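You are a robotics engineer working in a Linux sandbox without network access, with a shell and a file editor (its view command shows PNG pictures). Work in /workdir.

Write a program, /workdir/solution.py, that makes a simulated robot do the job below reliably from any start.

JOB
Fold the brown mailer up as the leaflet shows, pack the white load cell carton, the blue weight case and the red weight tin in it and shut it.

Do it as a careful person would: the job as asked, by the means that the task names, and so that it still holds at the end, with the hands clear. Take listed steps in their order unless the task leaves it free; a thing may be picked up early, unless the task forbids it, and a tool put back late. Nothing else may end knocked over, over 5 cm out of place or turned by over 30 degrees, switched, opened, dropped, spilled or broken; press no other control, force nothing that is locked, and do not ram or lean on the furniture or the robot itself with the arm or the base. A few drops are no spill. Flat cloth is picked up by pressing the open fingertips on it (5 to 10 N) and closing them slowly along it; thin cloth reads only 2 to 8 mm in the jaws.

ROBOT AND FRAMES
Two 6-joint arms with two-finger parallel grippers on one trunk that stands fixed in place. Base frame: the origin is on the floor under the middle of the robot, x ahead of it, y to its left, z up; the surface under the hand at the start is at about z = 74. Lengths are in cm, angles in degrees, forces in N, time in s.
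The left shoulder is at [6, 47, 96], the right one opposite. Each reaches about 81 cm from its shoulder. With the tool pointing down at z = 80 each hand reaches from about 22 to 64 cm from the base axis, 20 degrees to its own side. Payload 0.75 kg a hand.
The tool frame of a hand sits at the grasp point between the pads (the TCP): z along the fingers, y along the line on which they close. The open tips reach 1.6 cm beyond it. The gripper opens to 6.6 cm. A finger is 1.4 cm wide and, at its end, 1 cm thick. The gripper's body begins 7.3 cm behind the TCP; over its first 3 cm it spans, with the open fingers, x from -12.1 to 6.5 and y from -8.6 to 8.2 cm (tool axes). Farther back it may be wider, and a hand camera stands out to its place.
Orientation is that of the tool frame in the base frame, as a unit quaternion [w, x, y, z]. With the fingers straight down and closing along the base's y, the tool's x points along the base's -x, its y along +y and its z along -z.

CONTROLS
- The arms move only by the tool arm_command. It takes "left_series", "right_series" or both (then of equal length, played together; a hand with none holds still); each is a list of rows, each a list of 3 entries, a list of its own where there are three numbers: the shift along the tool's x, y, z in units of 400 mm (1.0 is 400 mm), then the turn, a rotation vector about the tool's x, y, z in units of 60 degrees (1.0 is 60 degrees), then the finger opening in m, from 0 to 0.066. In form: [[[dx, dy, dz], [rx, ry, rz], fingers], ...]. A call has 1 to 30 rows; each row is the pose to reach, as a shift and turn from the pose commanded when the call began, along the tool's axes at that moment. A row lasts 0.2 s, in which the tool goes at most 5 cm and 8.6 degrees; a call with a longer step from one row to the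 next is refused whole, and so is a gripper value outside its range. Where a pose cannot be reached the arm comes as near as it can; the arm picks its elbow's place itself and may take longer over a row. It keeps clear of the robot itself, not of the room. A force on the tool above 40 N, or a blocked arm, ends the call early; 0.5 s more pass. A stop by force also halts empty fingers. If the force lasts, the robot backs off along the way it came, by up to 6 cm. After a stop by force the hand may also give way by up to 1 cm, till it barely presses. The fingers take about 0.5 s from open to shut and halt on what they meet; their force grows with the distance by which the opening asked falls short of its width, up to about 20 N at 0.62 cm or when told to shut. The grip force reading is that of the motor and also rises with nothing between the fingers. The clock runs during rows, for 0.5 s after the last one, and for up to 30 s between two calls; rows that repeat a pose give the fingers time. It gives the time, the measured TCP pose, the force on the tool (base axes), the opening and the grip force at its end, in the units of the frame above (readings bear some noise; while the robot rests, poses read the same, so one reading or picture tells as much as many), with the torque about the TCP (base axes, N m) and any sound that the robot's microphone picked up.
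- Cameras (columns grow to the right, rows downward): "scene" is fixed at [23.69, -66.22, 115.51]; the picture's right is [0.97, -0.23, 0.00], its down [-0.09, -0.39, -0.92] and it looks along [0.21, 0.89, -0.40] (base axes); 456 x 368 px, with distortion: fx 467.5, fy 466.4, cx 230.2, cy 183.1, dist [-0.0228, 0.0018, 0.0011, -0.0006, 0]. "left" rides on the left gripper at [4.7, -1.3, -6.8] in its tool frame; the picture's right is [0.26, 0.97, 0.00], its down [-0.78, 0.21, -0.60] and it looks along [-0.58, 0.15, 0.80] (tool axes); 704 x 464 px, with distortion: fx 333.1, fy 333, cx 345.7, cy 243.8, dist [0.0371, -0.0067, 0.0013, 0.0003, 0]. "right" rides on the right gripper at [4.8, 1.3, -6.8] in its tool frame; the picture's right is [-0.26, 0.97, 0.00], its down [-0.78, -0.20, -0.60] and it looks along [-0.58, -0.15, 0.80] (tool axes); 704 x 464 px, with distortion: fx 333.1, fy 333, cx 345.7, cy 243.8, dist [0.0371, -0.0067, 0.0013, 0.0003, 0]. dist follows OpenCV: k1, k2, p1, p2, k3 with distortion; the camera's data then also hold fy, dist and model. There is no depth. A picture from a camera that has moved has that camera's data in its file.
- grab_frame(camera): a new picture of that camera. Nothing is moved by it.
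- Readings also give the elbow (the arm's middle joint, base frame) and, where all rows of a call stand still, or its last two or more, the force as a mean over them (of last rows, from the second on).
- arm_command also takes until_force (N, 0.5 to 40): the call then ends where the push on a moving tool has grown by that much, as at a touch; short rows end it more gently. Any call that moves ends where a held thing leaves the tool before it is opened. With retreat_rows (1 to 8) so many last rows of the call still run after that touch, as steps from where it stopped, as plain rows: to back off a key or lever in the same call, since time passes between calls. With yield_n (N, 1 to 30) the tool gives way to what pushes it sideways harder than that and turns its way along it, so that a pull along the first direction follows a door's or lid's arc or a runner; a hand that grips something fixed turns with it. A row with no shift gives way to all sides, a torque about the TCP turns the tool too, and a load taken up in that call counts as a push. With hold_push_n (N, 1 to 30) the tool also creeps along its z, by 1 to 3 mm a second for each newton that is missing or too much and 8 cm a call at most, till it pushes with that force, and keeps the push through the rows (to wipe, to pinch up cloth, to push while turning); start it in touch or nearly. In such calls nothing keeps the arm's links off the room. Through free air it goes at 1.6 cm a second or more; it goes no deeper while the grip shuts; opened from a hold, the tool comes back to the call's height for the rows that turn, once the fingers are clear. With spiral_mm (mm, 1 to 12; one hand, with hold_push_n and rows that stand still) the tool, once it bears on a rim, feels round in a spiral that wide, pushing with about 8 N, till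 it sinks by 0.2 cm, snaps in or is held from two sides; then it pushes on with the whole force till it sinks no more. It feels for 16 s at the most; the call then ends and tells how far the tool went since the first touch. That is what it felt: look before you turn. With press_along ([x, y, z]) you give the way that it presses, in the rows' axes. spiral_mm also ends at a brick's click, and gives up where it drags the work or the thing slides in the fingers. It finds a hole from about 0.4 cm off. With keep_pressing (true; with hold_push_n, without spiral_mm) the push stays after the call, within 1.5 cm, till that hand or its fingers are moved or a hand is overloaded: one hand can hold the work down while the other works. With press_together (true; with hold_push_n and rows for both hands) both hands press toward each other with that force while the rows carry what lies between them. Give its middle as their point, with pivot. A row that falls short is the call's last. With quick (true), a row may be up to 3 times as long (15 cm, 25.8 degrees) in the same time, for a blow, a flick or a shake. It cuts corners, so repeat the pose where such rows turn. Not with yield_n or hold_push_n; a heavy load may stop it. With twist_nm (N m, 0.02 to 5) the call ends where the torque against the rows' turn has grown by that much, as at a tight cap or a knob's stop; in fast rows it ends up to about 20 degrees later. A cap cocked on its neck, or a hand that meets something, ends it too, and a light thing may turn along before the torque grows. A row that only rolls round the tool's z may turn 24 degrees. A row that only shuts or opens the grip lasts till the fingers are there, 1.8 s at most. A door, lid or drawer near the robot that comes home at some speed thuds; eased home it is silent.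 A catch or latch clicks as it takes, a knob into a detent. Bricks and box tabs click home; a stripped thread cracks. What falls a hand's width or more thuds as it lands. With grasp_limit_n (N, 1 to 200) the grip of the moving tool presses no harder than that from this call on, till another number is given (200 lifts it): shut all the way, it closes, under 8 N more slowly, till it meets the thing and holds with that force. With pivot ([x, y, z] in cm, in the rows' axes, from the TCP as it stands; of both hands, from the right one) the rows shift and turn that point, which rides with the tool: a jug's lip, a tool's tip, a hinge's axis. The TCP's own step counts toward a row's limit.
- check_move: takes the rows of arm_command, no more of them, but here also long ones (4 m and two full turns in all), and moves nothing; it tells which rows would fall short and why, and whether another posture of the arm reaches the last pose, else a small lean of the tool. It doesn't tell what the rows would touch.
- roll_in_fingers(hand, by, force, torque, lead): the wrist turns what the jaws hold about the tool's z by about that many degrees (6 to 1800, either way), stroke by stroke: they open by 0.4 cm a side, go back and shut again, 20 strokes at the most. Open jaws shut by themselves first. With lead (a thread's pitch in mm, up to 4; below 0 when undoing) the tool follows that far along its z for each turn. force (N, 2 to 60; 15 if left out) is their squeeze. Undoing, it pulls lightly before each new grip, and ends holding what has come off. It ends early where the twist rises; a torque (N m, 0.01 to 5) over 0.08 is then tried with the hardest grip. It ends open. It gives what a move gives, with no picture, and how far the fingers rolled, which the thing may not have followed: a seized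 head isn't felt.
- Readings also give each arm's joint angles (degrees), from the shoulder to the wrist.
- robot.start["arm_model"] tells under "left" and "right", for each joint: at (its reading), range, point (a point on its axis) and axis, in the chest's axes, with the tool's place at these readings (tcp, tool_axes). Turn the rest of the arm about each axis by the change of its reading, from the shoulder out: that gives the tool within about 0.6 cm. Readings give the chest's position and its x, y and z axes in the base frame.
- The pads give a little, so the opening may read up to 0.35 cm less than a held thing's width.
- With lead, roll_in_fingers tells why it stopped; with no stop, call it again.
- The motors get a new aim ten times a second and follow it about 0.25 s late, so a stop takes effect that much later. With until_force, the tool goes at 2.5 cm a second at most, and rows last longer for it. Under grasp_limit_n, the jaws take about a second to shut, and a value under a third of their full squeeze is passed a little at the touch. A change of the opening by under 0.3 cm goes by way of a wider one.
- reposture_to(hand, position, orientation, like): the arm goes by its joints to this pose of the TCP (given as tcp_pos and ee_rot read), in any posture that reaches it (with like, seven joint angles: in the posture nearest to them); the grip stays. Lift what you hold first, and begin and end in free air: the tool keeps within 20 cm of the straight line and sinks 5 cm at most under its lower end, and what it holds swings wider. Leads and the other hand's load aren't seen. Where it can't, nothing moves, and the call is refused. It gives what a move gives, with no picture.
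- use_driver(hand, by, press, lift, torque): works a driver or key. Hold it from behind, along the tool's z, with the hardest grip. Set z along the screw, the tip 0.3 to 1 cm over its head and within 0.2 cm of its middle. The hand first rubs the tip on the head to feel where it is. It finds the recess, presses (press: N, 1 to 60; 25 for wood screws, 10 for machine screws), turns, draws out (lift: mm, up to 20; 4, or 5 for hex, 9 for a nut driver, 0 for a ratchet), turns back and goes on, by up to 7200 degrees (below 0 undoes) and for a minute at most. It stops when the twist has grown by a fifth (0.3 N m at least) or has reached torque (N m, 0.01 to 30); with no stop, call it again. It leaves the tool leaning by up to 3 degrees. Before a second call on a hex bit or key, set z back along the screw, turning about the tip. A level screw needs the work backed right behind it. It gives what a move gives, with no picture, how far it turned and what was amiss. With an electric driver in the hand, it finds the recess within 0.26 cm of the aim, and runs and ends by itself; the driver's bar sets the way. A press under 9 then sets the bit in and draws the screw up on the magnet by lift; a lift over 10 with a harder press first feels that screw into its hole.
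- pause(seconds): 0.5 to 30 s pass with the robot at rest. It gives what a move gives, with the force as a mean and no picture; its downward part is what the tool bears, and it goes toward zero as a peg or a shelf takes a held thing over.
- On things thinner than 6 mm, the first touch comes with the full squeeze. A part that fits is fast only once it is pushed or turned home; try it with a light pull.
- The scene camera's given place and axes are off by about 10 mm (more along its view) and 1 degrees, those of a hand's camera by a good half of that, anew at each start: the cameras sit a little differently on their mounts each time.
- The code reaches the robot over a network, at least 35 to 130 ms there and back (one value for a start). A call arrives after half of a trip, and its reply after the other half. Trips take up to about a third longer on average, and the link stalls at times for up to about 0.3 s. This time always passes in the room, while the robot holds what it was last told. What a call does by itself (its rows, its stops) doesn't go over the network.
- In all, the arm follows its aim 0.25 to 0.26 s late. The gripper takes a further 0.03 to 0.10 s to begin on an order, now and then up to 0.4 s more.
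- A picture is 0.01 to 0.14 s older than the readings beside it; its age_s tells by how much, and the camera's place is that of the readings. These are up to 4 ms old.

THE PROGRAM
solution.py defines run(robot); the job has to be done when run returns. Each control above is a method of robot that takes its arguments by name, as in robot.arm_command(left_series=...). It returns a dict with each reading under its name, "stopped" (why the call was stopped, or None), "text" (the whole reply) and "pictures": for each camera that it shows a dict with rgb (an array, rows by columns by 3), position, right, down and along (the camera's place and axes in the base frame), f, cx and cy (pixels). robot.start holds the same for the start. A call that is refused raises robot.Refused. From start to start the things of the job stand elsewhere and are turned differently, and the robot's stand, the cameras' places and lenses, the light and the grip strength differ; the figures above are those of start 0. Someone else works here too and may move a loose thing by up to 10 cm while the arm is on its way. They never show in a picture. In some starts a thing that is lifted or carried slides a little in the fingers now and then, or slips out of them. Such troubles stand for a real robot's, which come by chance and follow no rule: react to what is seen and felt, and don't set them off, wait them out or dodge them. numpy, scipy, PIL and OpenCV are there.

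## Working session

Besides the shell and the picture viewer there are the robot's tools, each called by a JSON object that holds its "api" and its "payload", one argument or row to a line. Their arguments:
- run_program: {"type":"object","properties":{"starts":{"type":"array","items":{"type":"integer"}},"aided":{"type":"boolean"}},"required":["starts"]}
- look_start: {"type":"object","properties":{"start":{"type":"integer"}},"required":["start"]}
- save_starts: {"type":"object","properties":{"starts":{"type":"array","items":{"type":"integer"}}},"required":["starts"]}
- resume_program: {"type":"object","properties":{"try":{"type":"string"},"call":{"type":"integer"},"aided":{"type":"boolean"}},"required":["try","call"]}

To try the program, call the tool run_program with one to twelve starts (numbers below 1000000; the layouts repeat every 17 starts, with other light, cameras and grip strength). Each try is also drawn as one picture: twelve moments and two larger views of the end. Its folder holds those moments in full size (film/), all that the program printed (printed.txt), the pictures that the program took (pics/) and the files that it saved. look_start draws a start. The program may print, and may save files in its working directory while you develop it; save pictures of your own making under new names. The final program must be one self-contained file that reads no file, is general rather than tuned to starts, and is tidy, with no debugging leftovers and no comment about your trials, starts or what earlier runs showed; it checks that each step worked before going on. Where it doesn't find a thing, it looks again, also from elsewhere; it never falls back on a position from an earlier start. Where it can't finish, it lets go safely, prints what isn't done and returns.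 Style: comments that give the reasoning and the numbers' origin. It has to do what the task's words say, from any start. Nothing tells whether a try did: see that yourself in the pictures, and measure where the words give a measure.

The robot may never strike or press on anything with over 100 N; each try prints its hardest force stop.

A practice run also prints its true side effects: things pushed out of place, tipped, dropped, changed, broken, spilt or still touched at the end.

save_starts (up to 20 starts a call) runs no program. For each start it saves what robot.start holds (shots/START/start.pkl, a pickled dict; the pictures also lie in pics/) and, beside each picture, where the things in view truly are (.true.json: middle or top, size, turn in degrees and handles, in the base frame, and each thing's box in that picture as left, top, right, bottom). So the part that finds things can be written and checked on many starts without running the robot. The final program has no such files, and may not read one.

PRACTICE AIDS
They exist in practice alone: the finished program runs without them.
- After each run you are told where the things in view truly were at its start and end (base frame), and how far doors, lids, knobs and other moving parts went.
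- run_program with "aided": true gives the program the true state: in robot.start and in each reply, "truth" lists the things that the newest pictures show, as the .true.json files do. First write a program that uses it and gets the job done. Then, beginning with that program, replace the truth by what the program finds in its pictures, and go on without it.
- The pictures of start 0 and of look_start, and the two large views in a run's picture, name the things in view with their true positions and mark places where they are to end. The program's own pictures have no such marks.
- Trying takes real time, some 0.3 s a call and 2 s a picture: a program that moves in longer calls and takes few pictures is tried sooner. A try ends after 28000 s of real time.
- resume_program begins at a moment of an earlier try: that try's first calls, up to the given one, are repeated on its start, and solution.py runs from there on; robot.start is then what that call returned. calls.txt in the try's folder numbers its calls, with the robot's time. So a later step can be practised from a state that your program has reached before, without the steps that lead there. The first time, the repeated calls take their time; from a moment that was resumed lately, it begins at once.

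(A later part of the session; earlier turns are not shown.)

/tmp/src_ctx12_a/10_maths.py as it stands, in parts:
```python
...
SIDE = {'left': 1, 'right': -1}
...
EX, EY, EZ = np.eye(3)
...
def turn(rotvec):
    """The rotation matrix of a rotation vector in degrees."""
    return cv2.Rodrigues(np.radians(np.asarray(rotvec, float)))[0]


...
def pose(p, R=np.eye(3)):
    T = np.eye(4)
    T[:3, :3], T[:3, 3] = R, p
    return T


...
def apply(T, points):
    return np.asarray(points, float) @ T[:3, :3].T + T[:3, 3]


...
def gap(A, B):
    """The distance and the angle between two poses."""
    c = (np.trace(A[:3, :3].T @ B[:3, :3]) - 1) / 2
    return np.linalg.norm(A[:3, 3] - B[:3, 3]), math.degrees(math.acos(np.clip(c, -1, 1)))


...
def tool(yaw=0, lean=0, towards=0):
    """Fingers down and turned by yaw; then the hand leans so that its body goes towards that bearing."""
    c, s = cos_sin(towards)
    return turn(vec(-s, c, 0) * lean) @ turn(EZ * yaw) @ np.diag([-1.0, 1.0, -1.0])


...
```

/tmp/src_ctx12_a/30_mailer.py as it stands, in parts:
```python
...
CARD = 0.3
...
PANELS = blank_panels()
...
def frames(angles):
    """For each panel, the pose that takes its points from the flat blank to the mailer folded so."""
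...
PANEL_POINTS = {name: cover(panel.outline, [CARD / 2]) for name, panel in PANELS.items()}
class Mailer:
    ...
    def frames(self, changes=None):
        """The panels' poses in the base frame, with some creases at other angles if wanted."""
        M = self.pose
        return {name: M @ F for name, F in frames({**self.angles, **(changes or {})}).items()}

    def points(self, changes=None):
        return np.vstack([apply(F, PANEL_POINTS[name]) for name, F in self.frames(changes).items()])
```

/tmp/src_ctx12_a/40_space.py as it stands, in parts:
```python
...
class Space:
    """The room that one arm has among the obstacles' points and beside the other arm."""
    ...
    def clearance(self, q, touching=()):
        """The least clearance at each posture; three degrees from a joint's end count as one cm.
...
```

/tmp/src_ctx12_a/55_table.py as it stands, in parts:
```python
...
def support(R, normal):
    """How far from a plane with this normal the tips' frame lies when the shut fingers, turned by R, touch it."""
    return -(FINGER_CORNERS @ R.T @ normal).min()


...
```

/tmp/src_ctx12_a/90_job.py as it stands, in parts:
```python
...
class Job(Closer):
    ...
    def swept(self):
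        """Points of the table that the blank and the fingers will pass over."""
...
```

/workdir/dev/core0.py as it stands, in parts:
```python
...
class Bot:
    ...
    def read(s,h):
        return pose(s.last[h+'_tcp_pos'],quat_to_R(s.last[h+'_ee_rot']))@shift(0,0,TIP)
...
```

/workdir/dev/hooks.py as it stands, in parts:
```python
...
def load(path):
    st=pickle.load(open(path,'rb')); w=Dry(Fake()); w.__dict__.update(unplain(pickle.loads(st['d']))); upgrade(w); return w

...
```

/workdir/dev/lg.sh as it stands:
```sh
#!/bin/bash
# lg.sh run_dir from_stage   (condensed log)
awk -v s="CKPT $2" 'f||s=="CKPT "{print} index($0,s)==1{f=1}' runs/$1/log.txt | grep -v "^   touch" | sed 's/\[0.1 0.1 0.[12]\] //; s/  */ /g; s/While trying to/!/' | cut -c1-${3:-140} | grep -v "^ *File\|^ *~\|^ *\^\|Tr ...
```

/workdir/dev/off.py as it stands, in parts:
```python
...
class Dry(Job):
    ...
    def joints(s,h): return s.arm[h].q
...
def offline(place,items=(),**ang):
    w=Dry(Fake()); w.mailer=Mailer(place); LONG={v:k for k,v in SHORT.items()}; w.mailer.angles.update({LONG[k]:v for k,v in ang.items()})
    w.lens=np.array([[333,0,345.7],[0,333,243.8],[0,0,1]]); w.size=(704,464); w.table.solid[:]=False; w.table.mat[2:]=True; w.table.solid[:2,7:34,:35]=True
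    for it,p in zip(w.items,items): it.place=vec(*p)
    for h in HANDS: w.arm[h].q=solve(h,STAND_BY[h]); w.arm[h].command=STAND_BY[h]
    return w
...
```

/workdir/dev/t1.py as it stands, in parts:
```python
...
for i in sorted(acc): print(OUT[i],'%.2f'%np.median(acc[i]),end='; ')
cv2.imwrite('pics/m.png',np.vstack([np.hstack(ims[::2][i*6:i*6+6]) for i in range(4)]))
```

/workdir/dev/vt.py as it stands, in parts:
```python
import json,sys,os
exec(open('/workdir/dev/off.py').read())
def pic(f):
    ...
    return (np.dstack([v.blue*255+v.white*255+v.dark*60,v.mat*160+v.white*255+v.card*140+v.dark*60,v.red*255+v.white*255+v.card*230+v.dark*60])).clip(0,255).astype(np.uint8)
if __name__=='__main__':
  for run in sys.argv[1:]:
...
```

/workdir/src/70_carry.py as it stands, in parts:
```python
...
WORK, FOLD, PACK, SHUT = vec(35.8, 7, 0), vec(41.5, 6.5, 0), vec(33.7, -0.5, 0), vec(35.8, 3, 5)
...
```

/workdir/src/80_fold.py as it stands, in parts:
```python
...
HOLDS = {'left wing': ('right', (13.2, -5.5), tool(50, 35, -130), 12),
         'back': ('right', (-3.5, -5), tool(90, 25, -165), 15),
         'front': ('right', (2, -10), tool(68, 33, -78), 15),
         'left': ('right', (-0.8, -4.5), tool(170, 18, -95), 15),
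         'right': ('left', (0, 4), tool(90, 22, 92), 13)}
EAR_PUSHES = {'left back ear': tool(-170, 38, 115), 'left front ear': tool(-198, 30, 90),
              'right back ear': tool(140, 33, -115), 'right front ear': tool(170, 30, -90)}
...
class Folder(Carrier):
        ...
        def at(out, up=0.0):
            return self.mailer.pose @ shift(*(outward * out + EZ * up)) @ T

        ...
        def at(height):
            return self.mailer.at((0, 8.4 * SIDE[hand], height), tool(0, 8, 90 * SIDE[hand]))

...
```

```bash
cd /workdir; for s in 16 12 0 4 20 52 39 41 43 45 53; do echo -n "$s: "; dev/lg.sh 067_start$s lid_flaps 130 | head -1; done; echo; for s in 16 15 12 0 4 20 52 39 41 43 45 53; do echo -n "$s: "; grep -n "look" runs/067_start$s/log.txt | grep "back .*lid" | head -1 | sed 's/  */ /g' | cut -c1-170; done; echo; dev/lg.sh 067_start45 survey 150 | grep -v "swing\|raise_\|stroke\|latch" | head -50
```

```text
16:  1343 #563 look l [0.91] [35.7 2.8 6.1] [-0.5 0. 0.1] lid 4(1)/3 Lwing 70(3)/68 Rwing 70(3)/70
12:  1400 #546 look l [0.98] [35.9 3. 5. ] [-0.1 -0.1 0. ] lid 5(1)/6 Lwing 71(4)/70 Rwing 70(3)/70
0:  1450 #577 look ll [0.98, 0.97] [35.8 2.8 5.9] [ 0.3 0. -0.1] lid 6(1)/6 Lwing 70(4)/68 Rwing 71(2)/70
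4:  1274 #503 look l [0.93] [37.5 1.8 18.1] [-0.1 0.4 1.1] lid 6(1)/6 Lwing 59(4)/56 Rwing 70(4)/71
20:  1584 #610 look l [0.95] [35.5 2.6 5.5] [-0.1 0.1 0.5] lid 5(2)/5 Ltop 63/83 Lwing 70(5)/69 Rtop 67/84 Rwing 71(3)/70
52:  1488 #569 look l [0.97] [35.3 3.2 4.3] [ 0.2 -0.1 -0.7] lid 6(1)/6 Lwing 73(5)/70 Rtop 78/85 Rwing 70(2)/71
39:  1517 #580 look l [0.9] [35.4 2.9 6. ] [-0.2 0.3 0. ] lid 6(2)/6 Lwing 71(4)/69 Rwing 70(3)/70
41:  1650 #661 look ll [0.96, 0.94] [35.4 3.1 6.7] [-0.2 0.6 0.7] lid 6(1)/6 Lwing 71(3)/68 Rwing 71(2)/71
43:  1374 #558 look l [0.95] [35.8 2.9 6.7] [-0.3 0.2 -0.3] lid 7(1)/7 Lwing 70(4)/68 Rwing 71(3)/71
45:  1408 #561 look rr [0.91, 0.91] [36.7 2.5 11.9] [-0.5 0.2 -0.1] lid 6(1)/6 Lwing 64(4)/62 Rwing 72(2)/71
53:  1331 #540 look l [0.95] [35.7 2.8 6.2] [ 0. -0. 0.2] lid 6(1)/6 Lwing 70(5)/69 Rwing 70(2)/70

16: 50: 437 #205 look r [0.88] [0.1 0.1 0.2] [41.5 6.1 1.9] [-0.3 -0.1 -0.1] back 84(1)/83 lid -48(1)/-46 Lbear -30/-44 Lwing 7/8 Rbear -43/-44
15: 49: 410 #193 look r [0.86] [0.1 0.1 0.2] [41.5 6. 1.7] [-0.1 -0.3 -0.3] back 84(1)/83 lid -48(1)/-46 Lbear -28/-44 Lwing 6/9 Rbear -43
12: 52: 479 #211 look r [0.87] [0.1 0.1 0.2] [41.8 6.2 1. ] [-0.2 -0.1 -0. ] back 84(1)/84 lid -49(2)/-47 Lbear -27/-44 Lwing 9/9 Rbear -44/-44
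0: 48: 408 #191 look l [0.76] [0.1 0.1 0.2] [41.7 6.3 0.4] [ 0.5 -0. -0.6] back 83(1)/82 lid -46(2)/-46 Lbear -45 Lwing 13/11 Rbear -29/-45
4: 46: 395 #176 look l [0.79] [0.1 0.1 0.2] [41.2 6.3 0.6] [0. 0.2 0.6] back 83(0)/82 lid -46(1)/-45 Lbear -46/-44 Lwing 11/10 Rbear -32/-44
20: 59: 528 #245 look r [0.78] [0.1 0.1 0.2] [41.7 6.1 0.9] [ 0.1 0. -0.1] back 83(0)/83 lid -47(2)/-46 Lbear -23/-44 Lwing 8/10 Rbear -44/-44
52: 53: 469 #211 look r [0.8] [0.1 0.1 0.2] [41.5 6.1 1.2] [ 0.4 -0.3 0.2] back 83(0)/82 lid -47(1)/-44 Lbear -25/-43 Lwing 10/10 Rbear -44/-43
39: 50: 452 #200 look l [0.92] [0.1 0.1 0.2] [41.6 6.2 0.4] [-0.1 0.2 0.4] back 85(1)/84 lid -48(1) Lbear -45/-45 Lwing 11/10 Rbear -28/-45
41: 50: 437 #208 look l [0.87] [0.1 0.1 0.2] [41.1 6.3 0.7] [-0.3 0.8 0.7] back 83(1)/82 lid -46(2) Lbear -47 Lwing 11/10 Rbear -33/-45
43: 51: 422 #200 look l [0.85] [0.1 0.1 0.2] [41.6 6.3 0.9] [-0.4 0.3 -0.1] back 84(1)/83 lid -47(1)/-46 Lbear -45/-44 Lwing 12/9 Rbear -28/-44
45: 54: 503 #226 look l [0.88] [0.1 0.1 0.2] [41.8 6.2 2.2] [-0.4 0.3 0.2] back 83(0)/82 lid -47(1)/-46 Lbear -44/-43 Lwing 10/8 Rbear -25
53: 50: 430 #201 look r [0.78] [0.1 0.1 0.2] [41.8 6.2 1.4] [ 0.1 -0. 0.4] back 84(1)/83 lid -48(1)/-47 Lbear -25/-45 Lwing 9/10 Rbear -44/-45

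 carry white right lean 0 skew 0 w 3.4 [31.9 1.2 23.1] -> [ 56.5 -21.5] -90
 found [ 56.4 -21.9 89.7] err[-0.3 0.5] blue [ 5
 carry blue left lean 12 skew 0 w 4.4 [ 55.6 11.1 158.9] -> [35.5 -3.5] 120
 found [ 35.3 -3.5 120.8] err[-0.5 0.3] red [ 42
 carry blue right lean 0 skew 0 w 5.6 [ 35.3 -3.5 120.8] -> [ 43. -23.] 180
 found [ 43. -22.9 0.1] err[-0.3 0.3] red [ 42
 carry red right lean 0 skew 0 w 4.4 [ 42.8 -10.2 24.9] -> [ 55. -33.5] 0
 found [ 54.9 -33.6 94.5] err[-0.2 0.6]
CKPT make_room 103 t 247 pics 27 cpu 48
 278 #114 look l [0.94] [36.6 5.2 23.5] [-0.4 0.2 0.5] 
 305 #128 look r [0.95] [36.3 5.9 1.2] [-0.4 0.2 1.2] 
 323 #138 look l [0.93] [36.2 6.7 0.9] [-0.4 0.3 0.9] 
CKPT place_blank 138 t 323 pics 30 cpu 55
CKPT regauge 156 t 374 pics 38 cpu 65
 386 #163 look l [0.9] [36.2 6.8 0.9] [-0.4 0.3 -0.1] 
 420 #185 look l [0.87] [36.6 7.3 -2. ] [-0.5 0.2 -0. ] Lwing 49(3)/49
 423 releas r [10.5 -8.4 6.5] e [0.1 0.4 0.3] F [ 6 7 -4] g 0.0 24 o [ 8 -5 0] dM [ 0.3 -0.3 -1. ] 0 lid=0 Lwing~49 back=-0 Lbear~0 Rbear=0
 435 #195 look l [0.94] [36.5 7.4 -2.4] [-0.5 0.3 0.6] Lwing 49(2)
 492 releas r [-6.2 -5.9 6.7] e [-0.1 0.1 0.1] F [ 2 8 -4] g 0.0 23 o [-6 0 3] dM [ 0.3 -0.5 1.4] 1 lid=-44 Lwing=7 back=81 Lbear=-43 Rbear~-43
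 503 #226 look l [0.88] [41.8 6.2 2.2] [-0.4 0.3 0.2] back 83(0)/82 lid -47(1)/-46 Lbear -44/-43 Lwing 10/8 Rbear -25
CKPT back_wall 226 t 503 pics 44 cpu 75
 517 #234 look l [0.98] [41.9 6.4 2.4] [-0.5 0.3 0.4] Rbear -24/-43
 601 #268 look llll [0.75, 0.79, 0.8, 0.81] [42.2 5.9 1.7] [-0.7 0.2 0.7] front 87(7)/87 Lfear -9 Rfear -8/-9
CKPT front_wall 268 t 601 pics 49 cpu 98
 620 #276 look l [0.89] [42.2 5.7 1.3] [-0.6 0.1 0.3] 
 685 #295 look l [0.91] [42.1 5.8 1.4] [-0.7 0.2 0.4] Lbear 88/88
 739 #311 look l [0.84] [42.4 5.8 1.4] [-0.5 0.2 0.4] Lfear 88/89
 764 #320 look r [0.94] [42.4 5.7 1.4] [-0.4 0.2 0.4] 
 822 #338 look r [0.89] [42.7 5.9 3.8] [-0.6 0.3 0.8] Rbear 89/86
 877 #354 look r [0.91] [42.9 5.8 3.7] [-0.5 0.2 0.7] Rfear 91/88
CKPT ears 354 t 877 pics 55 cpu 133
 895 catch_ r [ -0.3 -21.6 -0.3] e [-0.3 -0. 0. ] F [ -9 -12 9] g 0.02 24 o [-3 2 23] dM [ 0.5 -0.3 -0.7] 0 back=85 Lbear=88 Louter=0 Rbear~86 Ltop=-0
 896 catch_ r [ -0.3 -21.5 -0.3] e [-0.3 0. 0. ] F [ -2 -13 7] g 0.02 24 o [-2 2 24] dM [ 0.5 -0.3 -0.7] 0 back=85 Lbear=88 Louter=0 Rbear~86 Ltop=-0 
 899 catch_ r [ -0.3 -21.6 -0.2] e [-0.3 0. -0. ] F [ 2 -6 -2] g 0.02 24 o [-3 2 23] dM [ 0.5 -0.2 -0.7] 0 back=85 Lbear=88 Louter=0 Rbear~86 Ltop=-0 
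 !! 394 ['heard: click, click']
 961 #399 look r [0.83] [43.2 5.4 3.8] [-0.3 0.2 0.8] Router 89/90 Rtop 83/84 Rinner 97/95
 970 pinch_ r [-0.1 -8.5 2.5] e [-0.1 -0. 0. ] F [0 1 3] g 2.97 0 o [1 0 1] dM [ 0.3 -0.2 -0.8] 0 back=86 Lbear~87 Louter~0 Rbear=90 Ltop~-0 Rfear=90 
 972 pinch_ r [-0.1 -8.6 2.4] e [-0.1 -0.1 -0.1] F [-6 -6 4] g 0.9 31 o [0 0 0] dM [ 0.3 -0.5 -0.8] 0 back=86 Lbear=87 Louter~0 Rbear=90 Ltop~-0 Rfear
 976 #405 look l [0.82] [43.2 5.1 4.2] [-0.3 0.2 1.2] 
 988 catch_ l [-0.1 21.4 -0.1] e [-0.1 -0.2 0.1] F [-5 10 3] g 0.0 22 o [-2 -4 6] dM [ 0.6 -0.5 -1.2] 0 back=86 Lbear~87 Louter=0 Rbear=90 Ltop=0 Rfea
 990 catch_ l [-0. 21.3 0. ] e [-0. -0.3 0.2] F [ 2 5 -4] g 0.0 22 o [-2 -4 6] dM [ 0.7 -0.6 -1.2] 0 back=86 Lbear~87 Louter=1 Rbear=90 Ltop=0 Rfear=9
 !! 445 ['heard: click, click']
 1051 #450 look l [0.76] [44.7 5. 4. ] [-0.4 0.2 1. ] Louter 91/90 Ltop 83/84 Linner 97/96
CKPT sides 450 t 1051 pics 61 cpu 150
 1077 #459 look r [0.9] [33.8 -0.9 -0.2] [-0.3 0.2 0.8] lid -52(1)/-49
CKPT place_box 459 t 1077 pics 62 cpu 153
 carry white right lean 6 skew 0 w 3.4 [ 56.4 -21.9 89.7] -> [34.2 2.7] 180
 found [ 34.1 2.6 179.7] err[-0.6 0.3] blue [ 4
 1112 #475 look r [0.88] [33.5 -0.6 -0.3] [-0.6 0.4 0.7] 
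 carry blue right lean 6 skew 0 w 5.6 [ 43. -22.9 0.1] -> [36.1 -3.2] -90
```

View /workdir/runs/067_start45/film.png

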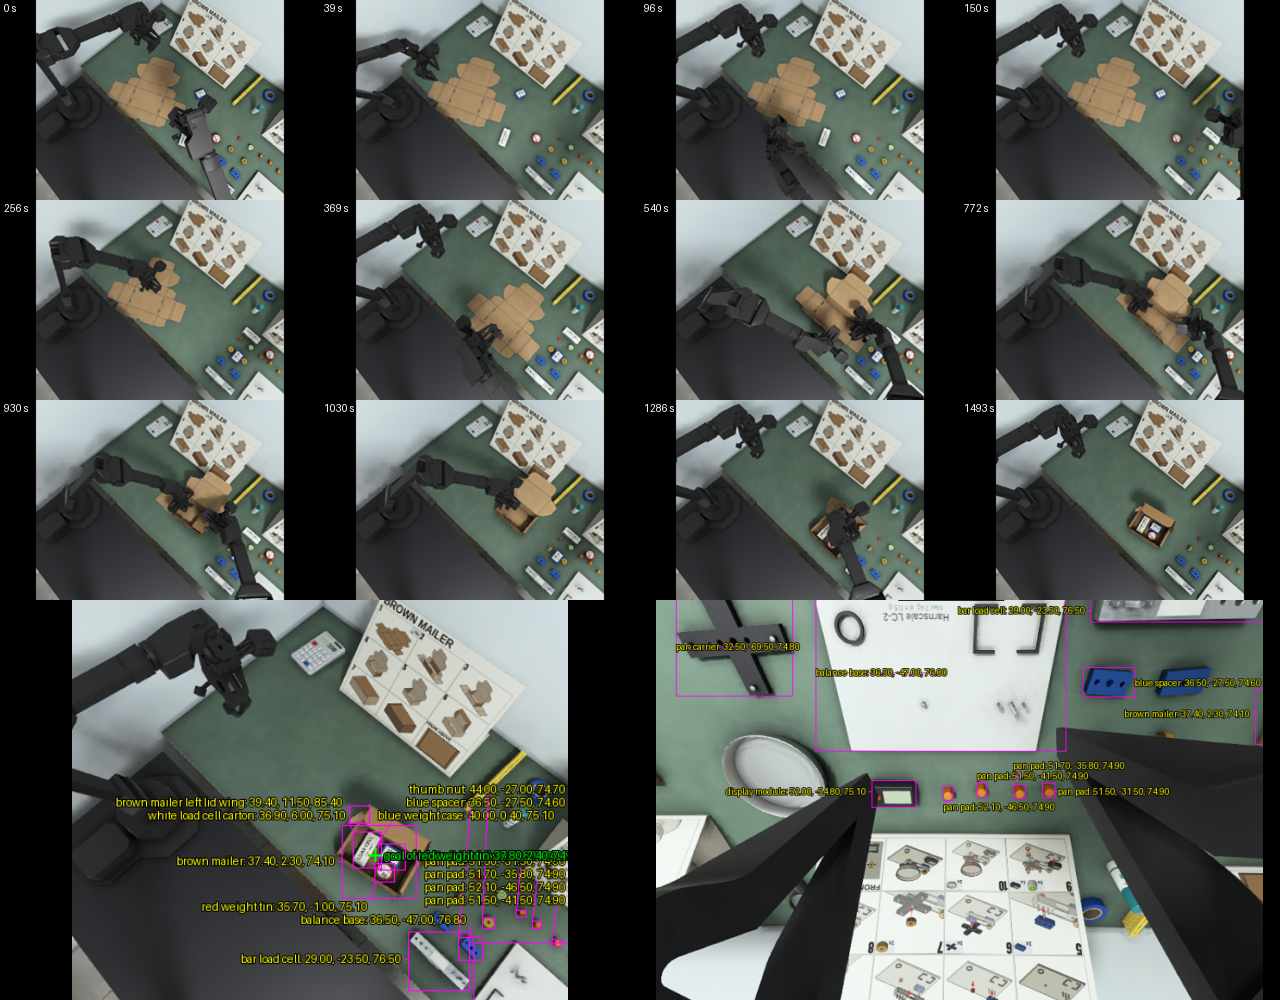

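```bash
cd /workdir; cat > dev/maps.py <<'E'
exec(open('/workdir/dev/off.py').read())
import sys
def table_image(w,sw,extra=()):
    t=w.table; S=5; h=np.logical_and.accumulate(t.solid).sum(0); im=np.dstack([h*50,h*50+t.mat*60,h*50]).clip(0,255).astype(np.uint8); im=cv2.resize(im,None,fx=S,fy=S,interpolation=cv2.INTER_NEAREST)
    px=lambda p:(int((p[1]-t.LOW[1]+.5)*S),int((p[0]-t.LOW[0]+.5)*S))
    for P,c in [(sw,(120,90,60)),(w.mailer.points(),(60,140,220))]+[(i.points(),(0,0,255)) for i in w.items if i.place is not None]+[(P,(0,255,255)) for P in extra]:
        for p in P: cv2.circle(im,px(p),1,c,-1)
    for s in(1,-1): cv2.circle(im,px((6,47*s)),58*S,(255,0,255),1)
    return im[::-1,::-1]
if __name__=='__main__':
    ims=[]
    for r in sys.argv[1:]:
        w=load(f'runs/{r}/ck_survey.pkl'); w2=load(f'runs/{r}/ck_make_room.pkl')
        im=table_image(w,w.swept(),[i.points() for i in w2.items]).copy(); cv2.putText(im,r,(5,15),0,0.5,(0,0,255)); ims.append(im)
    ims+=[ims[0]*0]*(len(ims)%2)
    cv2.imwrite('pics/m.png',np.vstack([np.hstack(ims[k:k+2]) for k in range(0,len(ims),2)]))
E
python dev/maps.py 067_start{52,53,45,12,39,20,4,15}
```

```text
(no output)
```

View /workdir/pics/m.png

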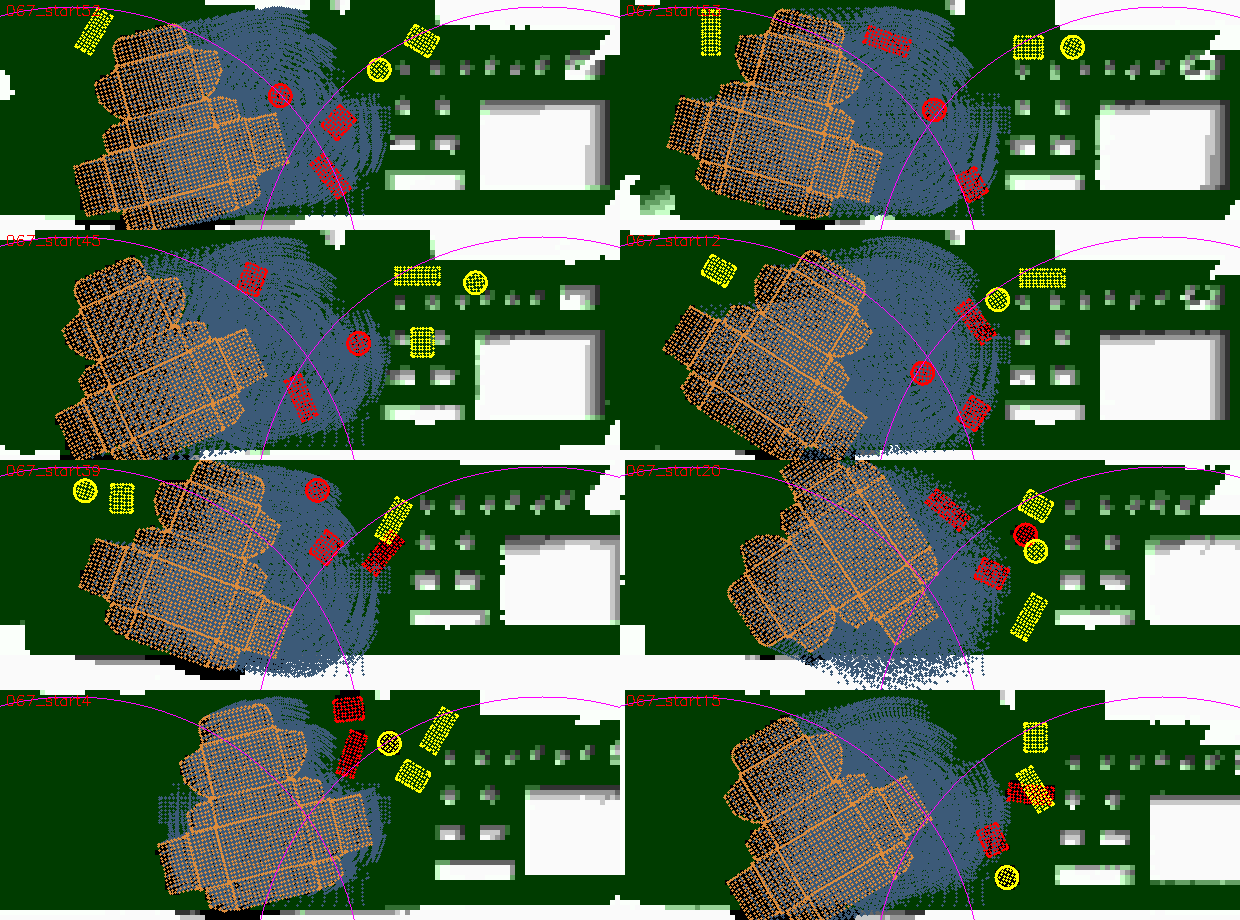

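```bash
cd /workdir; for s in 15 39; do dev/lg.sh 067_start$s regauge 400 | awk '/CKPT back_wall/{exit} {print}' | grep "swing\|raise_\|releas" | sed 's/ g .* dM/ dM/' | cut -c1-150 | tail -13; echo; done; for s in 16 12 0 4 20 52 39 41 43 45 53; do echo -n "$s: "; dev/lg.sh 067_start$s front_wall 200 | awk '/CKPT ears/{exit} {print}' | grep look | sed 's/.* look [lr]* \[[^]]*\] \[[^ ]* [^ ]* \([^]]*\)\] \[[^]]*\]/h\1/' | tr '\n' '|'; echo; done
```

```text
 363 swing l [ 2.8 10.1 12.1] e [-0.1 0.5 -0. ] F [ 7 -2 -4] dM [-0.4 0.3 4.1] 0 back=99 Rbear=0 Lwing=-3 Lbear=0 lid=0
 364 swing l [ 2. 10.1 11.9] e [-0.2 0.5 0.2] F [ 0 2 11] dM [-0.4 0.3 4.1] 0 back=107 Rbear=0 Lwing=-4 Lbear=0 lid=-7
 366 swing l [ 1.6 10. 11.6] e [-0.4 0.4 0.5] F [-4 4 14] dM [-0.4 0.3 4.1] 0 back=116 Rbear=0 Lwing=-6 Lbear=0 lid=-20
 367 swing l [ 1. 10. 10.4] e [-0.9 0.4 -0. ] F [-4 4 10] dM [-0.4 0.3 4.1] 0 back=136 Rbear=-2 Lwing=-6 Lbear=-2 lid=-49
 368 swing l [ 1.7 10.1 9.9] e [-0.4 0.5 0.4] F [-4 5 14] dM [-0.4 0.3 4.1] 0 back=140 Rbear=-8 Lwing=-5 Lbear=-8 lid=-61
 369 swing l [ 1.8 10.1 9.2] e [-0.2 0.5 0.7] F [-4 4 21] dM [-0.4 0.3 4.1] 0 back=146 Rbear=-24 Lwing=-5 Lbear=-24 lid~-61
 370 swing l [ 1.6 10. 8.6] e [-0.4 0.4 0.7] F [-3 4 22] dM [-0.4 0.3 4.1] 0 back=152 Rbear=-45 Lwing=-5 Lbear=-45 lid=-80
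 371 swing l [ 1.3 10. 7.9] e [-0.7 0.4 -0. ] F [-3 3 13] dM [-0.4 0.3 4.1] 0 back=160 Rbear=-73 Lwing=-5 Lbear=-73 lid=-87
 396 raise_ l [10.8 10. 9.8] e [-0.3 0.4 -0.3] F [-7 1 1] dM [-0.1 0.1 2.1] 0 back=83 Rbear=-44 Lwing=8 Lbear=-44 lid=-45
 397 releas r [-5.9 -6.1 7.1] e [ 0.2 -0. 0.4] F [ 2 7 -3] dM [-0.1 -0.1 2.1] 0 back=82 Rbear~-44 Lwing=7 Lbear=-44 lid=-45
 400 raise_ l [16.1 9.3 10. ] e [-0.5 -0. -0.2] F [-8 1 2] dM [ 5.3 -0.5 2.1] 0 back=83 Rbear~-44 Lwing=7 Lbear=-44 lid=-45
 401 raise_ l [11. 9.5 10. ] e [-0.3 -0. -0.2] F [-7 0 4] dM [ 0.1 -0.2 2. ] 0 back=83 Rbear~-44 Lwing=9 Lbear=-44 lid=-46
 403 raise_ l [11.5 15.5 11.4] e [-0.1 0.1 -0.1] F [ 8 -2 -5] dM [ 0.1 -0.2 2. ] 0 back~83 Rbear~-44 Lwing=9 Lbear=-44 lid=-46

 408 swing l [ 2.6 10.1 12.4] e [-0.3 0.5 0.3] F [8 1 0] dM [-0.1 -0.1 1.2] 0 Rbear=0 back=106 Lbear=0 Lwing=-4 lid=-6
 409 swing l [ 1.9 10.1 12.1] e [-0.2 0.5 0.4] F [ 2 4 13] dM [-0.1 -0.1 1.2] 0 Rbear=0 back=114 Lbear=0 Lwing=-4 lid=-14
 411 swing l [ 1.1 10. 11. ] e [-0.8 0.4 -0.1] F [-4 6 11] dM [-0.1 -0.1 1.2] 0 Rbear=-0 back=134 Lbear=-0 Lwing=-6 lid=-42
 412 swing l [ 1.7 10.1 10.7] e [-0.3 0.5 0.3] F [-4 6 14] dM [-0.1 -0.1 1.2] 0 Rbear=-5 back=138 Lbear=-5 Lwing=-4 lid=-52
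 413 swing l [ 2.1 10.1 10.1] e [0.1 0.5 0.6] F [-2 5 18] dM [-0.1 -0. 1.2] 0 Rbear=-19 back=144 Lbear=-19 Lwing=-3 lid=-66
 414 swing l [ 2.2 10.1 9.4] e [0.1 0.5 0.9] F [-2 3 23] dM [-0.1 -0.1 1.2] 0 Rbear=-41 back=151 Lbear=-41 Lwing=-4 lid=-77
 416 swing l [ 1.9 10.1 8.3] e [-0.1 0.5 0.4] F [ 0 3 22] dM [-0.1 -0.1 1.2] 0 Rbear=-78 back=161 Lbear=-78 Lwing=-4 lid=-88
 417 swing l [ 1.9 10.1 8.3] e [-0.1 0.5 0.4] F [ 0 2 22] dM [-0.1 -0.1 1.2] 0 Rbear=-79 back=161 Lbear=-79 Lwing=-4 lid=-88
 441 raise_ l [11.5 10. 10.3] e [0.4 0.4 0.1] F [-7 2 2] dM [-0. -0.1 0.2] 0 Rbear=-45 back=84 Lbear=-45 Lwing=8 lid=-46
 443 releas r [-6.1 -5.9 6.8] e [ 0.2 -0. 0.1] F [ 3 8 -4] dM [-0.1 -0.4 0.2] 0 Rbear=-45 back=84 Lbear=-45 Lwing=8 lid=-46
 445 raise_ l [16.2 8.9 10.3] e [0.2 0.1 0.2] F [-8 2 4] dM [ 5.2 -2.1 4.2] 0 Rbear~-45 back=84 Lbear=-45 Lwing=7 lid=-47
 447 raise_ l [11.7 9.7 10.4] e [0.3 0.1 0.2] F [-8 2 3] dM [ 0.2 -0.5 0. ] 0 Rbear~-45 back=84 Lbear=-45 Lwing=10 lid=-47
 449 raise_ l [11.9 15.5 11.9] e [0.2 0.1 0.5] F [ 8 -2 -5] dM [ 0.2 -0.5 0. ] 0 Rbear~-45 back~84 Lbear=-45 Lwing=10 lid=-47

16: h-0.1 |h-2.5 Lbear 83/79|h-2.3 Lfear 90/89|h-2.7 |h0.5 Rbear 87/84|h0.7 Rfear 88/88|
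12: h-0.6 |h-0.7 Lbear 91/90|h-0.6 Lfear 91/88|h-0.8 |h2.5 Rbear 87/82|h2.6 Rfear 89/90|
0: h-1.6 Rbear -34/-45|h-1.3 Lbear 89/90|h-1.3 Lfear 89/88|h-1.4 |h0.8 Rbear 84/83|h0.3 [0.1 0. 0.5] Rfear 88/88|
4: h-0.6 Rfear -2/-11 Rbear -33/-44|h1.3 Lbear 87/94 Rfear -2/-10 Rbear -33/-44|h1.4 Lfear 87/88 Lbear 87/94 Rfear -2/-10 Rbear -33/-44|h1.1 Rbear -33/-44|h2.2 Rbear 90/87|h2.1 Rfear 88/90|
20: h-1.2 |h-2.1 Lbear 8/85|h-2.  Lbear 82/88|h-1.7 Lfear 89/88 Lbear 82/88|h-2.1 |h-0.1 Rbear 84/84|h0.5 Lfear 95/88 Rfear 88/89|
52: h0.  |h0.3 Lbear 24/88|h0.2 Lbear 90/90|h0.2 Lfear 90/87|h0.1 |h3.1 Rbear 86/84|h3.4 Rfear 88/88|
39: h-0.2 |h-1.9 Lbear 19|h-1.9 Lbear 13|h-2.  Lbear 23|h-1.9 Lbear 86|h-2.  Lfear 87/90|h-2.  Lbear 82/-48|h1.3 Lbear 82/-47 Rbear 85/82|h1.4 Lbear 82/-47 Rfear 87/89|
41: h0.1 |h0.3 Lbear 87/87 Lwing 2/-6|h0.2 Lfear 88/87|h0.  |h2.2 Rbear 27/83 Rwing -0/-28|h2.1 Rbear 13/89 Rwing -0/-28|h2.  Rbear 93/90|h2.4 Rfear 88/89|
43: h-0.  |h-1.  Lbear 85/84|h-0.8 Lfear 89/88|h-1.  |h0.9 Rbear 17/82 Rwing -0/-15|h0.9 Rbear 87/90|h1.1 Rfear 87/88|
45: h1.3 |h1.4 Lbear 88/88|h1.4 Lfear 88/89|h1.4 |h3.8 Rbear 89/86|h3.7 Rfear 91/88|
53: h0.3 |h0.4 Lbear 87/87|h0.4 Lfear 88/89|h0.3 |h3.2 Rbear 84/83|h3.1 Rfear 92/90|
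```

```bash
cd /workdir; python - <<'E'
import pickle,glob
for r in sorted(glob.glob('runs/06[57]_start*')):
    out=[r[5:]]
    for st in('back_wall','front_wall','ears','sides'):
        try: a=pickle.load(open(f'{r}/ck_{st}.pkl','rb'))['ang']
        except: break
        out.append(st[:5]+':'+' '.join(f"{a.get(k,999):.0f}" for k in('back','left back ear','right back ear','front','left front ear')))
    print(*out,sep='  ')
E
grep -n "course = np.array" -A2 /tmp/src_ctx11_a/80_fold.py; grep -n "self.swing('left', stance, PANELS" -A4 /tmp/src_ctx11_a/80_fold.py
```

```text
065_start0  back_:84 -40 -40 1 0  front:84 -40 -40 87 -10  ears:83 90 86 82 87
065_start10  back_:83 -37 -37 1 0  front:83 -37 -37 86 -2  ears:82 88 84 83 87  sides:85 89 90 85 89
065_start12
065_start13  back_:79 -25 -25 1 0  front:80 -25 -25 87 -8  ears:84 91 87 84 87  sides:87 90 90 86 90
065_start14  back_:83 -38 -38 1 0  front:84 -38 -38 85 -1  ears:82 88 85 83 87  sides:86 90 90 86 90
065_start15  back_:81 -38 -38 1 0  front:84 -38 -38 87 -8  ears:85 89 86 84 88
065_start16  back_:80 -20 -20 1 0  front:80 -20 -20 85 -1  ears:78 88 88 82 87
065_start2  back_:82 -36 -36 1 0  front:83 -36 -36 86 0  ears:81 89 87 81 88  sides:84 89 90 84 89
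065_start20
065_start4  back_:81 -38 -38 1 0  front:85 -38 -37 87 -9  ears:86 88 86 81 88
065_start6  back_:83 -41 -41 1 0  front:86 -41 -41 86 -4  ears:82 90 85 80 88  sides:84 89 90 84 89
065_start8  back_:80 -26 -26 1 0  front:81 -26 -26 87 -8  ears:80 88 87 82 86  sides:84 89 90 84 89
067_start0  back_:82 -45 -45 1 0  front:84 -45 -45 88 0  ears:86 90 83 84 88  sides:86 90 90 86 90
067_start12  back_:84 -44 -44 1 0  front:84 -44 -44 87 0  ears:84 89 82 80 87  sides:85 89 89 85 89
067_start15  back_:83 -44 -44 1 0  front:84 -44 -44 88 -13
067_start16  back_:83 -44 -44 1 0  front:84 -44 -44 87 -9  ears:85 79 84 83 86  sides:86 90 90 86 90
067_start20  back_:83 -44 -44 1 0  front:84 -44 -44 87 -10  ears:86 88 84 82 88  sides:86 90 90 86 90
067_start39  back_:84 -45 -45 1 0  front:84 -45 -45 87 -8  ears:84 -47 82 81 89  sides:86 -65 90 86 89
067_start4  back_:82 -44 -44 1 0  front:84 -44 -44 88 -11  ears:83 89 87 84 88  sides:87 90 90 86 90
067_start41  back_:82 -45 -45 1 0  front:84 -45 -45 88 -12  ears:80 87 90 84 85  sides:84 89 89 84 89
067_start43  back_:83 -44 -44 1 0  front:84 -44 -44 87 -9  ears:81 84 90 85 87  sides:86 90 90 86 90
067_start45  back_:82 -43 -43 1 0  front:84 -43 -43 87 0  ears:85 88 86 82 87  sides:87 90 90 86 90
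067_start52  back_:82 -43 -43 1 0  front:84 -43 -43 88 0  ears:89 93 84 83 87  sides:88 90 90 86 90
067_start53  back_:83 -45 -45 1 0  front:85 -45 -45 87 0  ears:88 88 83 81 88  sides:87 90 90 86 90
150:        course = np.array([(0, 0, max(wing, 48)), (20, 0, 35), (40, 0, 20), (60, 0, 10), (100, -5, 0), (115, -17, 0),
151-                           (130, -40, 0), (155, -88, 0)])  # back wall, lid and wing; the hand stays above the walls
152-
175:        self.swing('left', stance, PANELS['back'].hinge, PANELS['back'].axis, [*np.arange(start, 151, 10), 155, 155], 17)
176-        self.wait(DWELL)
177-        self.move('left', *[self.mailer.pose @ grip_at(*angles) for angles in steps(course[-1], (86, -48, 8), 4)], pace=0.7)
178-        self.release('right')
179-        self.move('left', flat_pose(*FOLD + (0.3, 0, 0)) @ grip_at(86, -48, 8), pace=0.7, rest=1)
```

```bash
cd /workdir; grep -n "FORCE" -B7 -A14 runs/067_start41/log.txt | sed 's/  */ /g' | cut -c1-210 | head -48; echo; grep -n "FORCE" -B7 -A6 runs/067_start20/log.txt | sed 's/  */ /g' | cut -c1-210 | head -16
```

```text
103- 970 latch r [ 0. -8.4 0.9] e [ 0. -0.1 -0.5] F [5 7 0] g 6.62 0 o [ 1 -1 0] dM [ 0.4 -0.9 -0.4] 0 back=84 Lbear=86 Rbear=89 Louter~0 Rinner=96 Router=90 front=84 Rtop=83 Ltop~-0 Linner~-0 Lfear=82 Rfear=89
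104- 972 latch r [ 0. -9.1 9.7] e [0.1 0.2 0.3] F [ 1 1 -4] g 6.62 0 o [2 0 0] dM [ 0.4 -0.9 -0.4] 0 back=84 Lbear=86 Rbear=89 Louter~0 Rinner=96 Router=90 front=84 Rtop=83 Ltop~-0 Linner~-0 Lfear=82 Rfear=89
105- 978 #407 look r [0.78] [0.2 0.1 0.3] [42.5 5.7 3.3] [-0. 0.7 1.3] Router 90/90 Rtop 83/83 Rinner 97/96 Rwing -0/-28
106- 988 pinch_ r [-0. -8.6 2.6] e [-0. -0.1 0.1] F [1 0 2] g 3.01 0 o [2 0 0] dM [ 0. -0.7 -1.3] 0 back=84 Lbear=86 Rbear=89 Louter~0 Rinner=96 Router=90 front=84 Rtop=83 Ltop~-0 Linner~-0 Lfear=82 Rfear=89
107- 990 pinch_ r [-0.1 -8.6 2.5] e [-0.1 -0.1 -0. ] F [-6 -7 4] g 0.91 26 o [1 0 0] dM [ 0. -1. -1.3] 0 back=84 Lbear=86 Rbear=90 Louter~0 Rinner=97 Router=90 front=84 Rtop=83 Ltop~-0 Linner~-0 Lfear=82 Rfear=
108- 994 #413 look l [0.71] [0.1 0.1 0.2] [42.4 5.4 3.4] [-0.1 0.7 1.4] Rwing -0/-28
109- touch l rise -0.21 e [-0.4 0.2 0. ] Fz 11
110: !! 420 ['row 3 (left hand): FORCE at 40 N (']
111-1005 catch_ l [-0.2 22.2 -0.2] e [0. 0. 0.] F [ 2 -2 0] g 0.03 0 o [5 7 3] dM [ 0.2 -0.8 -1.4] 0 back=84 Lbear~86 Rbear=90 Louter=0 Rinner=97 Router=90 front=84 Rtop=83 Ltop=0 Linner=0 Lfear=82 Rfear~90
112-While trying to lock the left wall: stopped in row 3 (left hand): the force on the tool passed its limit at 40 N (the readings are from after the stop); the commanded pose is now the measured one.
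113- 1016 #426 look r [0.72] [0.1 0.1 0.2] [42.5 5.3 3.2] [-0.1 0.7 1.2] Rwing -0/-28
114-1026 pinch_ r [-0.1 -8.5 2.7] e [-0.1 0. 0.2] F [-1 -1 2] g 2.98 0 o [5 0 1] dM [ 0.1 -0.7 -1.2] 0 back=84 Lbear=86 Rbear=89 Louter~0 Rinner=97 Router=90 front=84 Rtop=82 Ltop~0 Linner~0 Lfear=82 Rfear=89
115-1028 pinch_ r [-0.1 -8.5 2.6] e [-0.1 0. 0.1] F [2 3 5] g 0.88 26 o [ 4 -1 0] dM [ 0.1 -0.8 -1.2] 0 back=84 Lbear=86 Rbear=90 Louter~0 Rinner=98 Router=90 front=84 Rtop=83 Ltop~0 Linner~0 Lfear=82 Rfear=90
116- 1031 #434 look l [0.66] [0.1 0.1 0.3] [42.7 5.3 3.9] [0.1 0.8 1.9] Rwing -0/-28
117- touch l rise -0.23 e [-0.5 0.3 0. ] Fz 14
118: !! 441 ['row 4 (left hand): FORCE at 40 N (']
119-1043 catch_ l [ 0. 22. -0.2] e [0. 0. 0.] F [ 4 -2 -1] g 0.0 0 o [6 4 4] dM [ 0.2 -1.1 -1.9] 0 back=84 Lbear~86 Rbear=90 Louter=0 Rinner=98 Router=90 front=84 Rtop=83 Ltop=0 Linner=0 Lfear~82 Rfear=90
120-While trying to lock the left wall: stopped in row 4 (left hand): the force on the tool passed its limit at 40 N (the readings are from after the stop); the commanded pose is now the measured one.
121- 1054 #448 look l [0.77] [0.1 0.1 0.2] [42.8 4.9 3.6] [-0.1 0.7 1.6] Rwing -0/-28
122-1063 pinch_ r [ 0.2 -8.5 3. ] e [ 0.2 -0. 0.5] F [-2 -2 2] g 2.98 0 o [4 0 1] dM [ 0.1 -0.7 -1.6] 0 back=84 Lbear=86 Rbear=89 Louter~0 Rinner=97 Router=90 front=84 Rtop=82 Ltop~0 Linner~-0 Lfear=82 Rfear=89
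123-1065 pinch_ r [ 0.1 -8.5 2.9] e [0.1 0. 0.4] F [ 0 -1 5] g 0.9 26 o [ 5 -1 0] dM [ 0.1 -0.8 -0.6] 0 back=84 Lbear=86 Rbear=90 Louter~0 Rinner=98 Router=90 front=84 Rtop=83 Ltop~0 Linner~-0 Lfear=82 Rfear=90
124- 1069 #455 look l [0.73] [0.1 0.1 0.2] [42.9 4.7 3.9] [-0. 0.6 0.9] Rwing -0/-28
125- touch l rise -0.23 e [-0.3 0.2 0. ] Fz 12
126-1083 catch_ l [-0.2 21.6 -0.2] e [-0.2 -0. 0. ] F [-10 11 12] g 0.0 20 o [ 0 -1 4] dM [ 0.1 -0.7 -0.9] 0 back=84 Lbear~86 Rbear=90 Louter=0 Rinner=98 Router=90 front=84 Rtop=83 Ltop=-0 Linner=-0 Lfear~82 Rf
127-1085 catch_ l [ 0. 21.4 -0. ] e [ 0. -0.2 0.1] F [ 1 5 -5] g 0.0 20 o [-1 -3 6] dM [ 0.3 -0.9 -1.9] 0 back=84 Lbear~86 Rbear=90 Louter=1 Rinner=98 Router=90 front=84 Rtop=83 Ltop=0 Linner=0 Lfear~82 Rfear=9
128-1087 raise_ l [-0. 21.3 1. ] e [-0. -0.3 0.1] F [ 6 1 -4] g 0.0 20 o [ -2 -10 15] dM [ 0.3 -0.8 -0.9] 0 back=84 Lbear~86 Rbear=90 Louter=3 Rinner=98 Router=90 front=84 Rtop=83 Ltop=3 Linner=2 Lfear~82 Rfear
129-1089 raise_ l [ 0.1 21.3 1.8] e [ 0.1 -0. 0.1] F [ 5 4 -2] g 0.0 20 o [ -4 -14 16] dM [ 0.2 -0.6 -1.9] 0 back=84 Lbear~86 Rbear=90 Louter=2 Rinner=98 Router=90 front=84 Rtop=83 Ltop=8 Linner=8 Lfear~82 Rfea
130-1090 raise_ l [ 0.2 20.6 2.4] e [ 0.2 -0.1 0.2] F [1 6 5] g 0.0 21 o [ -6 -15 14] dM [ 0.2 -0.7 -1.9] 0 back=84 Lbear~86 Rbear=90 Louter=1 Rinner=98 Router=90 front=84 Rtop=83 Ltop=15 Linner=15 Lfear~82 Rfe
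131-1092 raise_ l [-0.3 18.7 2.2] e [-0.3 -0.6 0.2] F [-4 5 3] g 0.0 20 o [ 4 -3 16] dM [ 0.1 -0.4 -1.9] 1 back=84 Lbear~86 Rbear=90 Louter=12 Rinner=98 Router=90 front=84 Rtop=83 Ltop=11 Linner=10 Lfear=82 Rfe
132-1094 raise_ l [ 0.2 17.5 2.3] e [ 0.2 -0.3 0.5] F [-6 7 4] g 0.0 20 o [-1 -8 13] dM [ 0.3 -0.6 -2.9] 1 back=84 Lbear~86 Rbear=90 Louter=4 Rinner=98 Router=90 front=84 Rtop=83 Ltop=26 Linner=18 Lfear=82 Rfea

101-1026 stroke r [ 0.2 -7.5 2.6] e [ 0.2 -0.3 -0.1] F [-8 -9 4] g 3.53 2 o [4 0 1] dM [ 0.3 -0.3 0.5] 0 Lbear=88 Ltop~-0 Louter~0 Linner~-0 back=85 Lfear=85 front=85 Rbear=90 Router=88 Rtop=95 Rinner=45 Rfear=
102-1027 stroke r [ 0.3 -7.4 1.7] e [ 0.3 -0. 0.2] F [ -7 -11 4] g 3.17 1 o [4 0 1] dM [ 0.4 -0.1 -0.5] 0 Lbear=88 Ltop~-0 Louter~0 Linner~-0 back=86 Lfear=85 front=86 Rbear=91 Router=89 Rtop=97 Rinner=55 Rfear
103-1028 stroke r [ 0.1 -7.6 1.8] e [0.1 0.2 0.4] F [11 13 -4] g 2.39 6 o [ 3 -1 1] dM [ 0.3 -0. -0.5] 0 Lbear=88 Ltop~-0 Louter~0 Linner~-0 back=86 Lfear=85 front=86 Rbear=89 Router=89 Rtop=97 Rinner=63 Rfear=
104-1030 stroke r [ 0. -8.1 1.9] e [0. 0.2 0.3] F [10 12 -2] g 1.41 6 o [ 4 0 -1] dM [ 0.2 -0. -0.5] 0 Lbear=88 Ltop~-0 Louter~0 Linner~-0 back=86 Lfear=85 front=86 Rbear=89 Router=89 Rtop=72 Rinner=101 Rfear=8
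105-1032 stroke r [ 0. -8.3 2. ] e [0. 0.2 0.4] F [ 8 11 -4] g 0.83 26 o [3 0 0] dM [0.2 0.1 0.5] 0 Lbear=87 Ltop~-0 Louter~0 Linner~-0 back=86 Lfear=85 front=86 Rbear=90 Router=90 Rtop=70 Rinner=110 Rfear=90
106-1034 stroke r [-0. -8.4 1.8] e [-0. 0.1 0.2] F [ 8 10 4] g 0.83 26 o [4 0 0] dM [ 0. -0. 0.5] 0 Lbear=87 Ltop~-0 Louter~0 Linner~-0 back=86 Lfear=85 front=86 Rbear=90 Router=90 Rtop=70 Rinner=110 Rfear=90
107-1035 stroke r [-0. -8.4 1.8] e [-0. 0.1 0.2] F [ 7 10 15] g 0.83 26 o [ 3 -1 1] dM [ 0. -0. 0.5] 1 Lbear=87 Ltop~-0 Louter~0 Linner~-0 back=86 Lfear=85 front=86 Rbear=90 Router=90 Rtop=70 Rinner=110 Rfear=9
108: !! 430 ['heard: click, click', 'row 4 (right hand): FORCE at 40 N ']
109-1037 stroke r [-0.4 -8.8 0.5] e [0. 0. 0.] F [7 9 2] g 0.94 7 o [ 2 -1 2] dM [-0.2 -0.4 0.5] 0 Lbear=87 Ltop~-0 Louter~0 Linner~-0 back=86 Lfear=85 front=86 Rbear=90 Router=90 Rtop=83 Rinner=97 Rfear=90
110-While trying to lock the right wall: stopped in row 4 (right hand): the force on the tool passed its limit at 40 N (the readings are from after the stop); the commanded pose is now the measured one.
111- 1081 #439 look rr [0.6, 0.61, 0.72] [0.1 0.1 0.1] [42.8 5.3 -0.2] [ 0.1 -0. -0.2] Router 89/90 Rtop 70/83 Rinner 97/96 Rwing -3/-22
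112-1090 pinch_ r [-0.2 -8.5 2.3] e [-0.2 -0. -0.2] F [1 2 2] g 3.0 0 o [-1 1 1] dM [-0.1 0. 0.2] 0 Lbear=87 Ltop~-0 Louter=0 Linner~-0 back=86 Lfear=85 front=86 Rbear~90 Router=90 Rtop=83 Rinner=96 Rfear=90
113-1092 pinch_ r [-0.2 -8.5 2.2] e [-0.2 -0. -0.3] F [5 6 8] g 0.88 27 o [1 0 0] dM [-0.1 -0.2 0.2] 0 Lbear=87 Ltop~-0 Louter=0 Linner~-0 back=86 Lfear=85 front=86 Rbear~90 Router=90 Rtop=84 Rinner=97 Rfear=90
114- 1096 #445 look l [0.65, 0.68] [0.1 0.1 0.2] [42.9 5.1 -0.1] [ 0.2 0. -0.1] Rwing -3/-22
```

```bash
cd /workdir; cat > /tmp/ear.py <<'E'
exec(open('/workdir/dev/off.py').read())
for name in('left back ear','right back ear'):
  hand=name.split()[0]; s=SIDE[hand]
  w=offline(FOLD,[(43,-22,20),(31,-21,70),(55,-19,0)],back=84,lid=-46,front=86,Lwing=8)
  h,spot,R,f=HOLDS[hand]; w.arm[h].q=w.arm[h].joints(w.mailer.at((*spot,.6),R)); w.arm[h].grip=0
  F=frames(w.mailer.angles)['back']; hinge=apply(F,PANELS[name].hinge+EX*7.25); axis=F[:3,:3]@PANELS[name].axis
  # obstacles: lid and wings only
  P=np.vstack([apply(w.mailer.frames()[k],PANEL_POINTS[k]) for k in('lid','tuck','left wing','right wing')]); sp=Space(w.arm[hand],w.arm[h],P,0)
  def T(angle,R,out=0,up=0):
    spoke=turn(axis*angle)@EY*s; face=np.cross(spoke,axis)
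    return w.mailer.pose@pose(hinge+(3.7+out)*spoke+face*(support(R,face)+CARD/2)+EZ*up,R)
  R0=EAR_PUSHES[name]; print(name)
  for a in(-60,-45,-30,-15,0,30,90,148): print('  ',a,[round(float(sp.clearance(w.arm[hand].joints(T(a,R0,o,u)),['table'])[0]),1) for o,u in((0,0),(2,1),(4,2))])
  res=[]
  for yaw in range(-180,180,15):
   for lean in(25,33,40,48):
    for tw in(60,75,90,105,115):
      R=tool(yaw,lean,tw*s)
      if gap(pose((0,0,0),R),pose((0,0,0),R0))[1]>50: continue
      q=w.arm[hand].joints(np.array([T(a,R,o,u) for a in(-58,-40,-20) for o,u in((0,0),(4,2))]))
      res.append((round(float(sp.clearance(q,['table']).min()),1),yaw,lean,tw))
  print(sorted(res)[::-1][:12])
E
python /tmp/ear.py
```

```text
left back ear
   -60 [-1.3, -1.0, -0.5]
   -45 [-0.4, -0.2, 0.5]
   -30 [0.4, 1.4, 2.2]
   -15 [1.1, 2.5, 3.8]
   0 [2.1, 3.4, 4.9]
   30 [3.3, 4.8, 5.3]
   90 [3.5, 3.2, 2.8]
   148 [1.4, 0.9, 0.0]
[(-0.1, -180, 48, 115), (-0.3, -150, 48, 115), (-0.4, 165, 48, 105), (-0.4, -150, 48, 60), (-0.4, -165, 48, 115), (-0.6, 165, 48, 115), (-0.6, -165, 48, 105), (-0.7, -150, 48, 75), (-0.7, -150, 40, 60), (-0.7, -180, 48, 105), (-0.7, -180, 40, 115), (-0.8, 165, 40, 105)]
right back ear
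   -60 [-1.2, -1.3, -1.0]
   -45 [-1.1, -1.1, -0.1]
   -30 [-0.5, 0.3, 1.3]
   -15 [0.5, 1.6, 2.7]
   0 [1.5, 2.9, 4.5]
   30 [3.4, 3.7, 3.5]
   90 [3.1, 2.7, 2.3]
   148 [1.7, 2.3, 1.2]
[(-0.0, 105, 48, 90), (-0.2, -180, 48, 105), (-0.3, 165, 48, 115), (-0.4, 150, 48, 115), (-0.4, 120, 48, 90), (-0.5, -180, 48, 115), (-0.6, 105, 48, 105), (-0.8, 135, 48, 105), (-0.9, 150, 48, 90), (-0.9, 150, 40, 115), (-0.9, -180, 48, 90), (-1.0, -180, 40, 115)]
```

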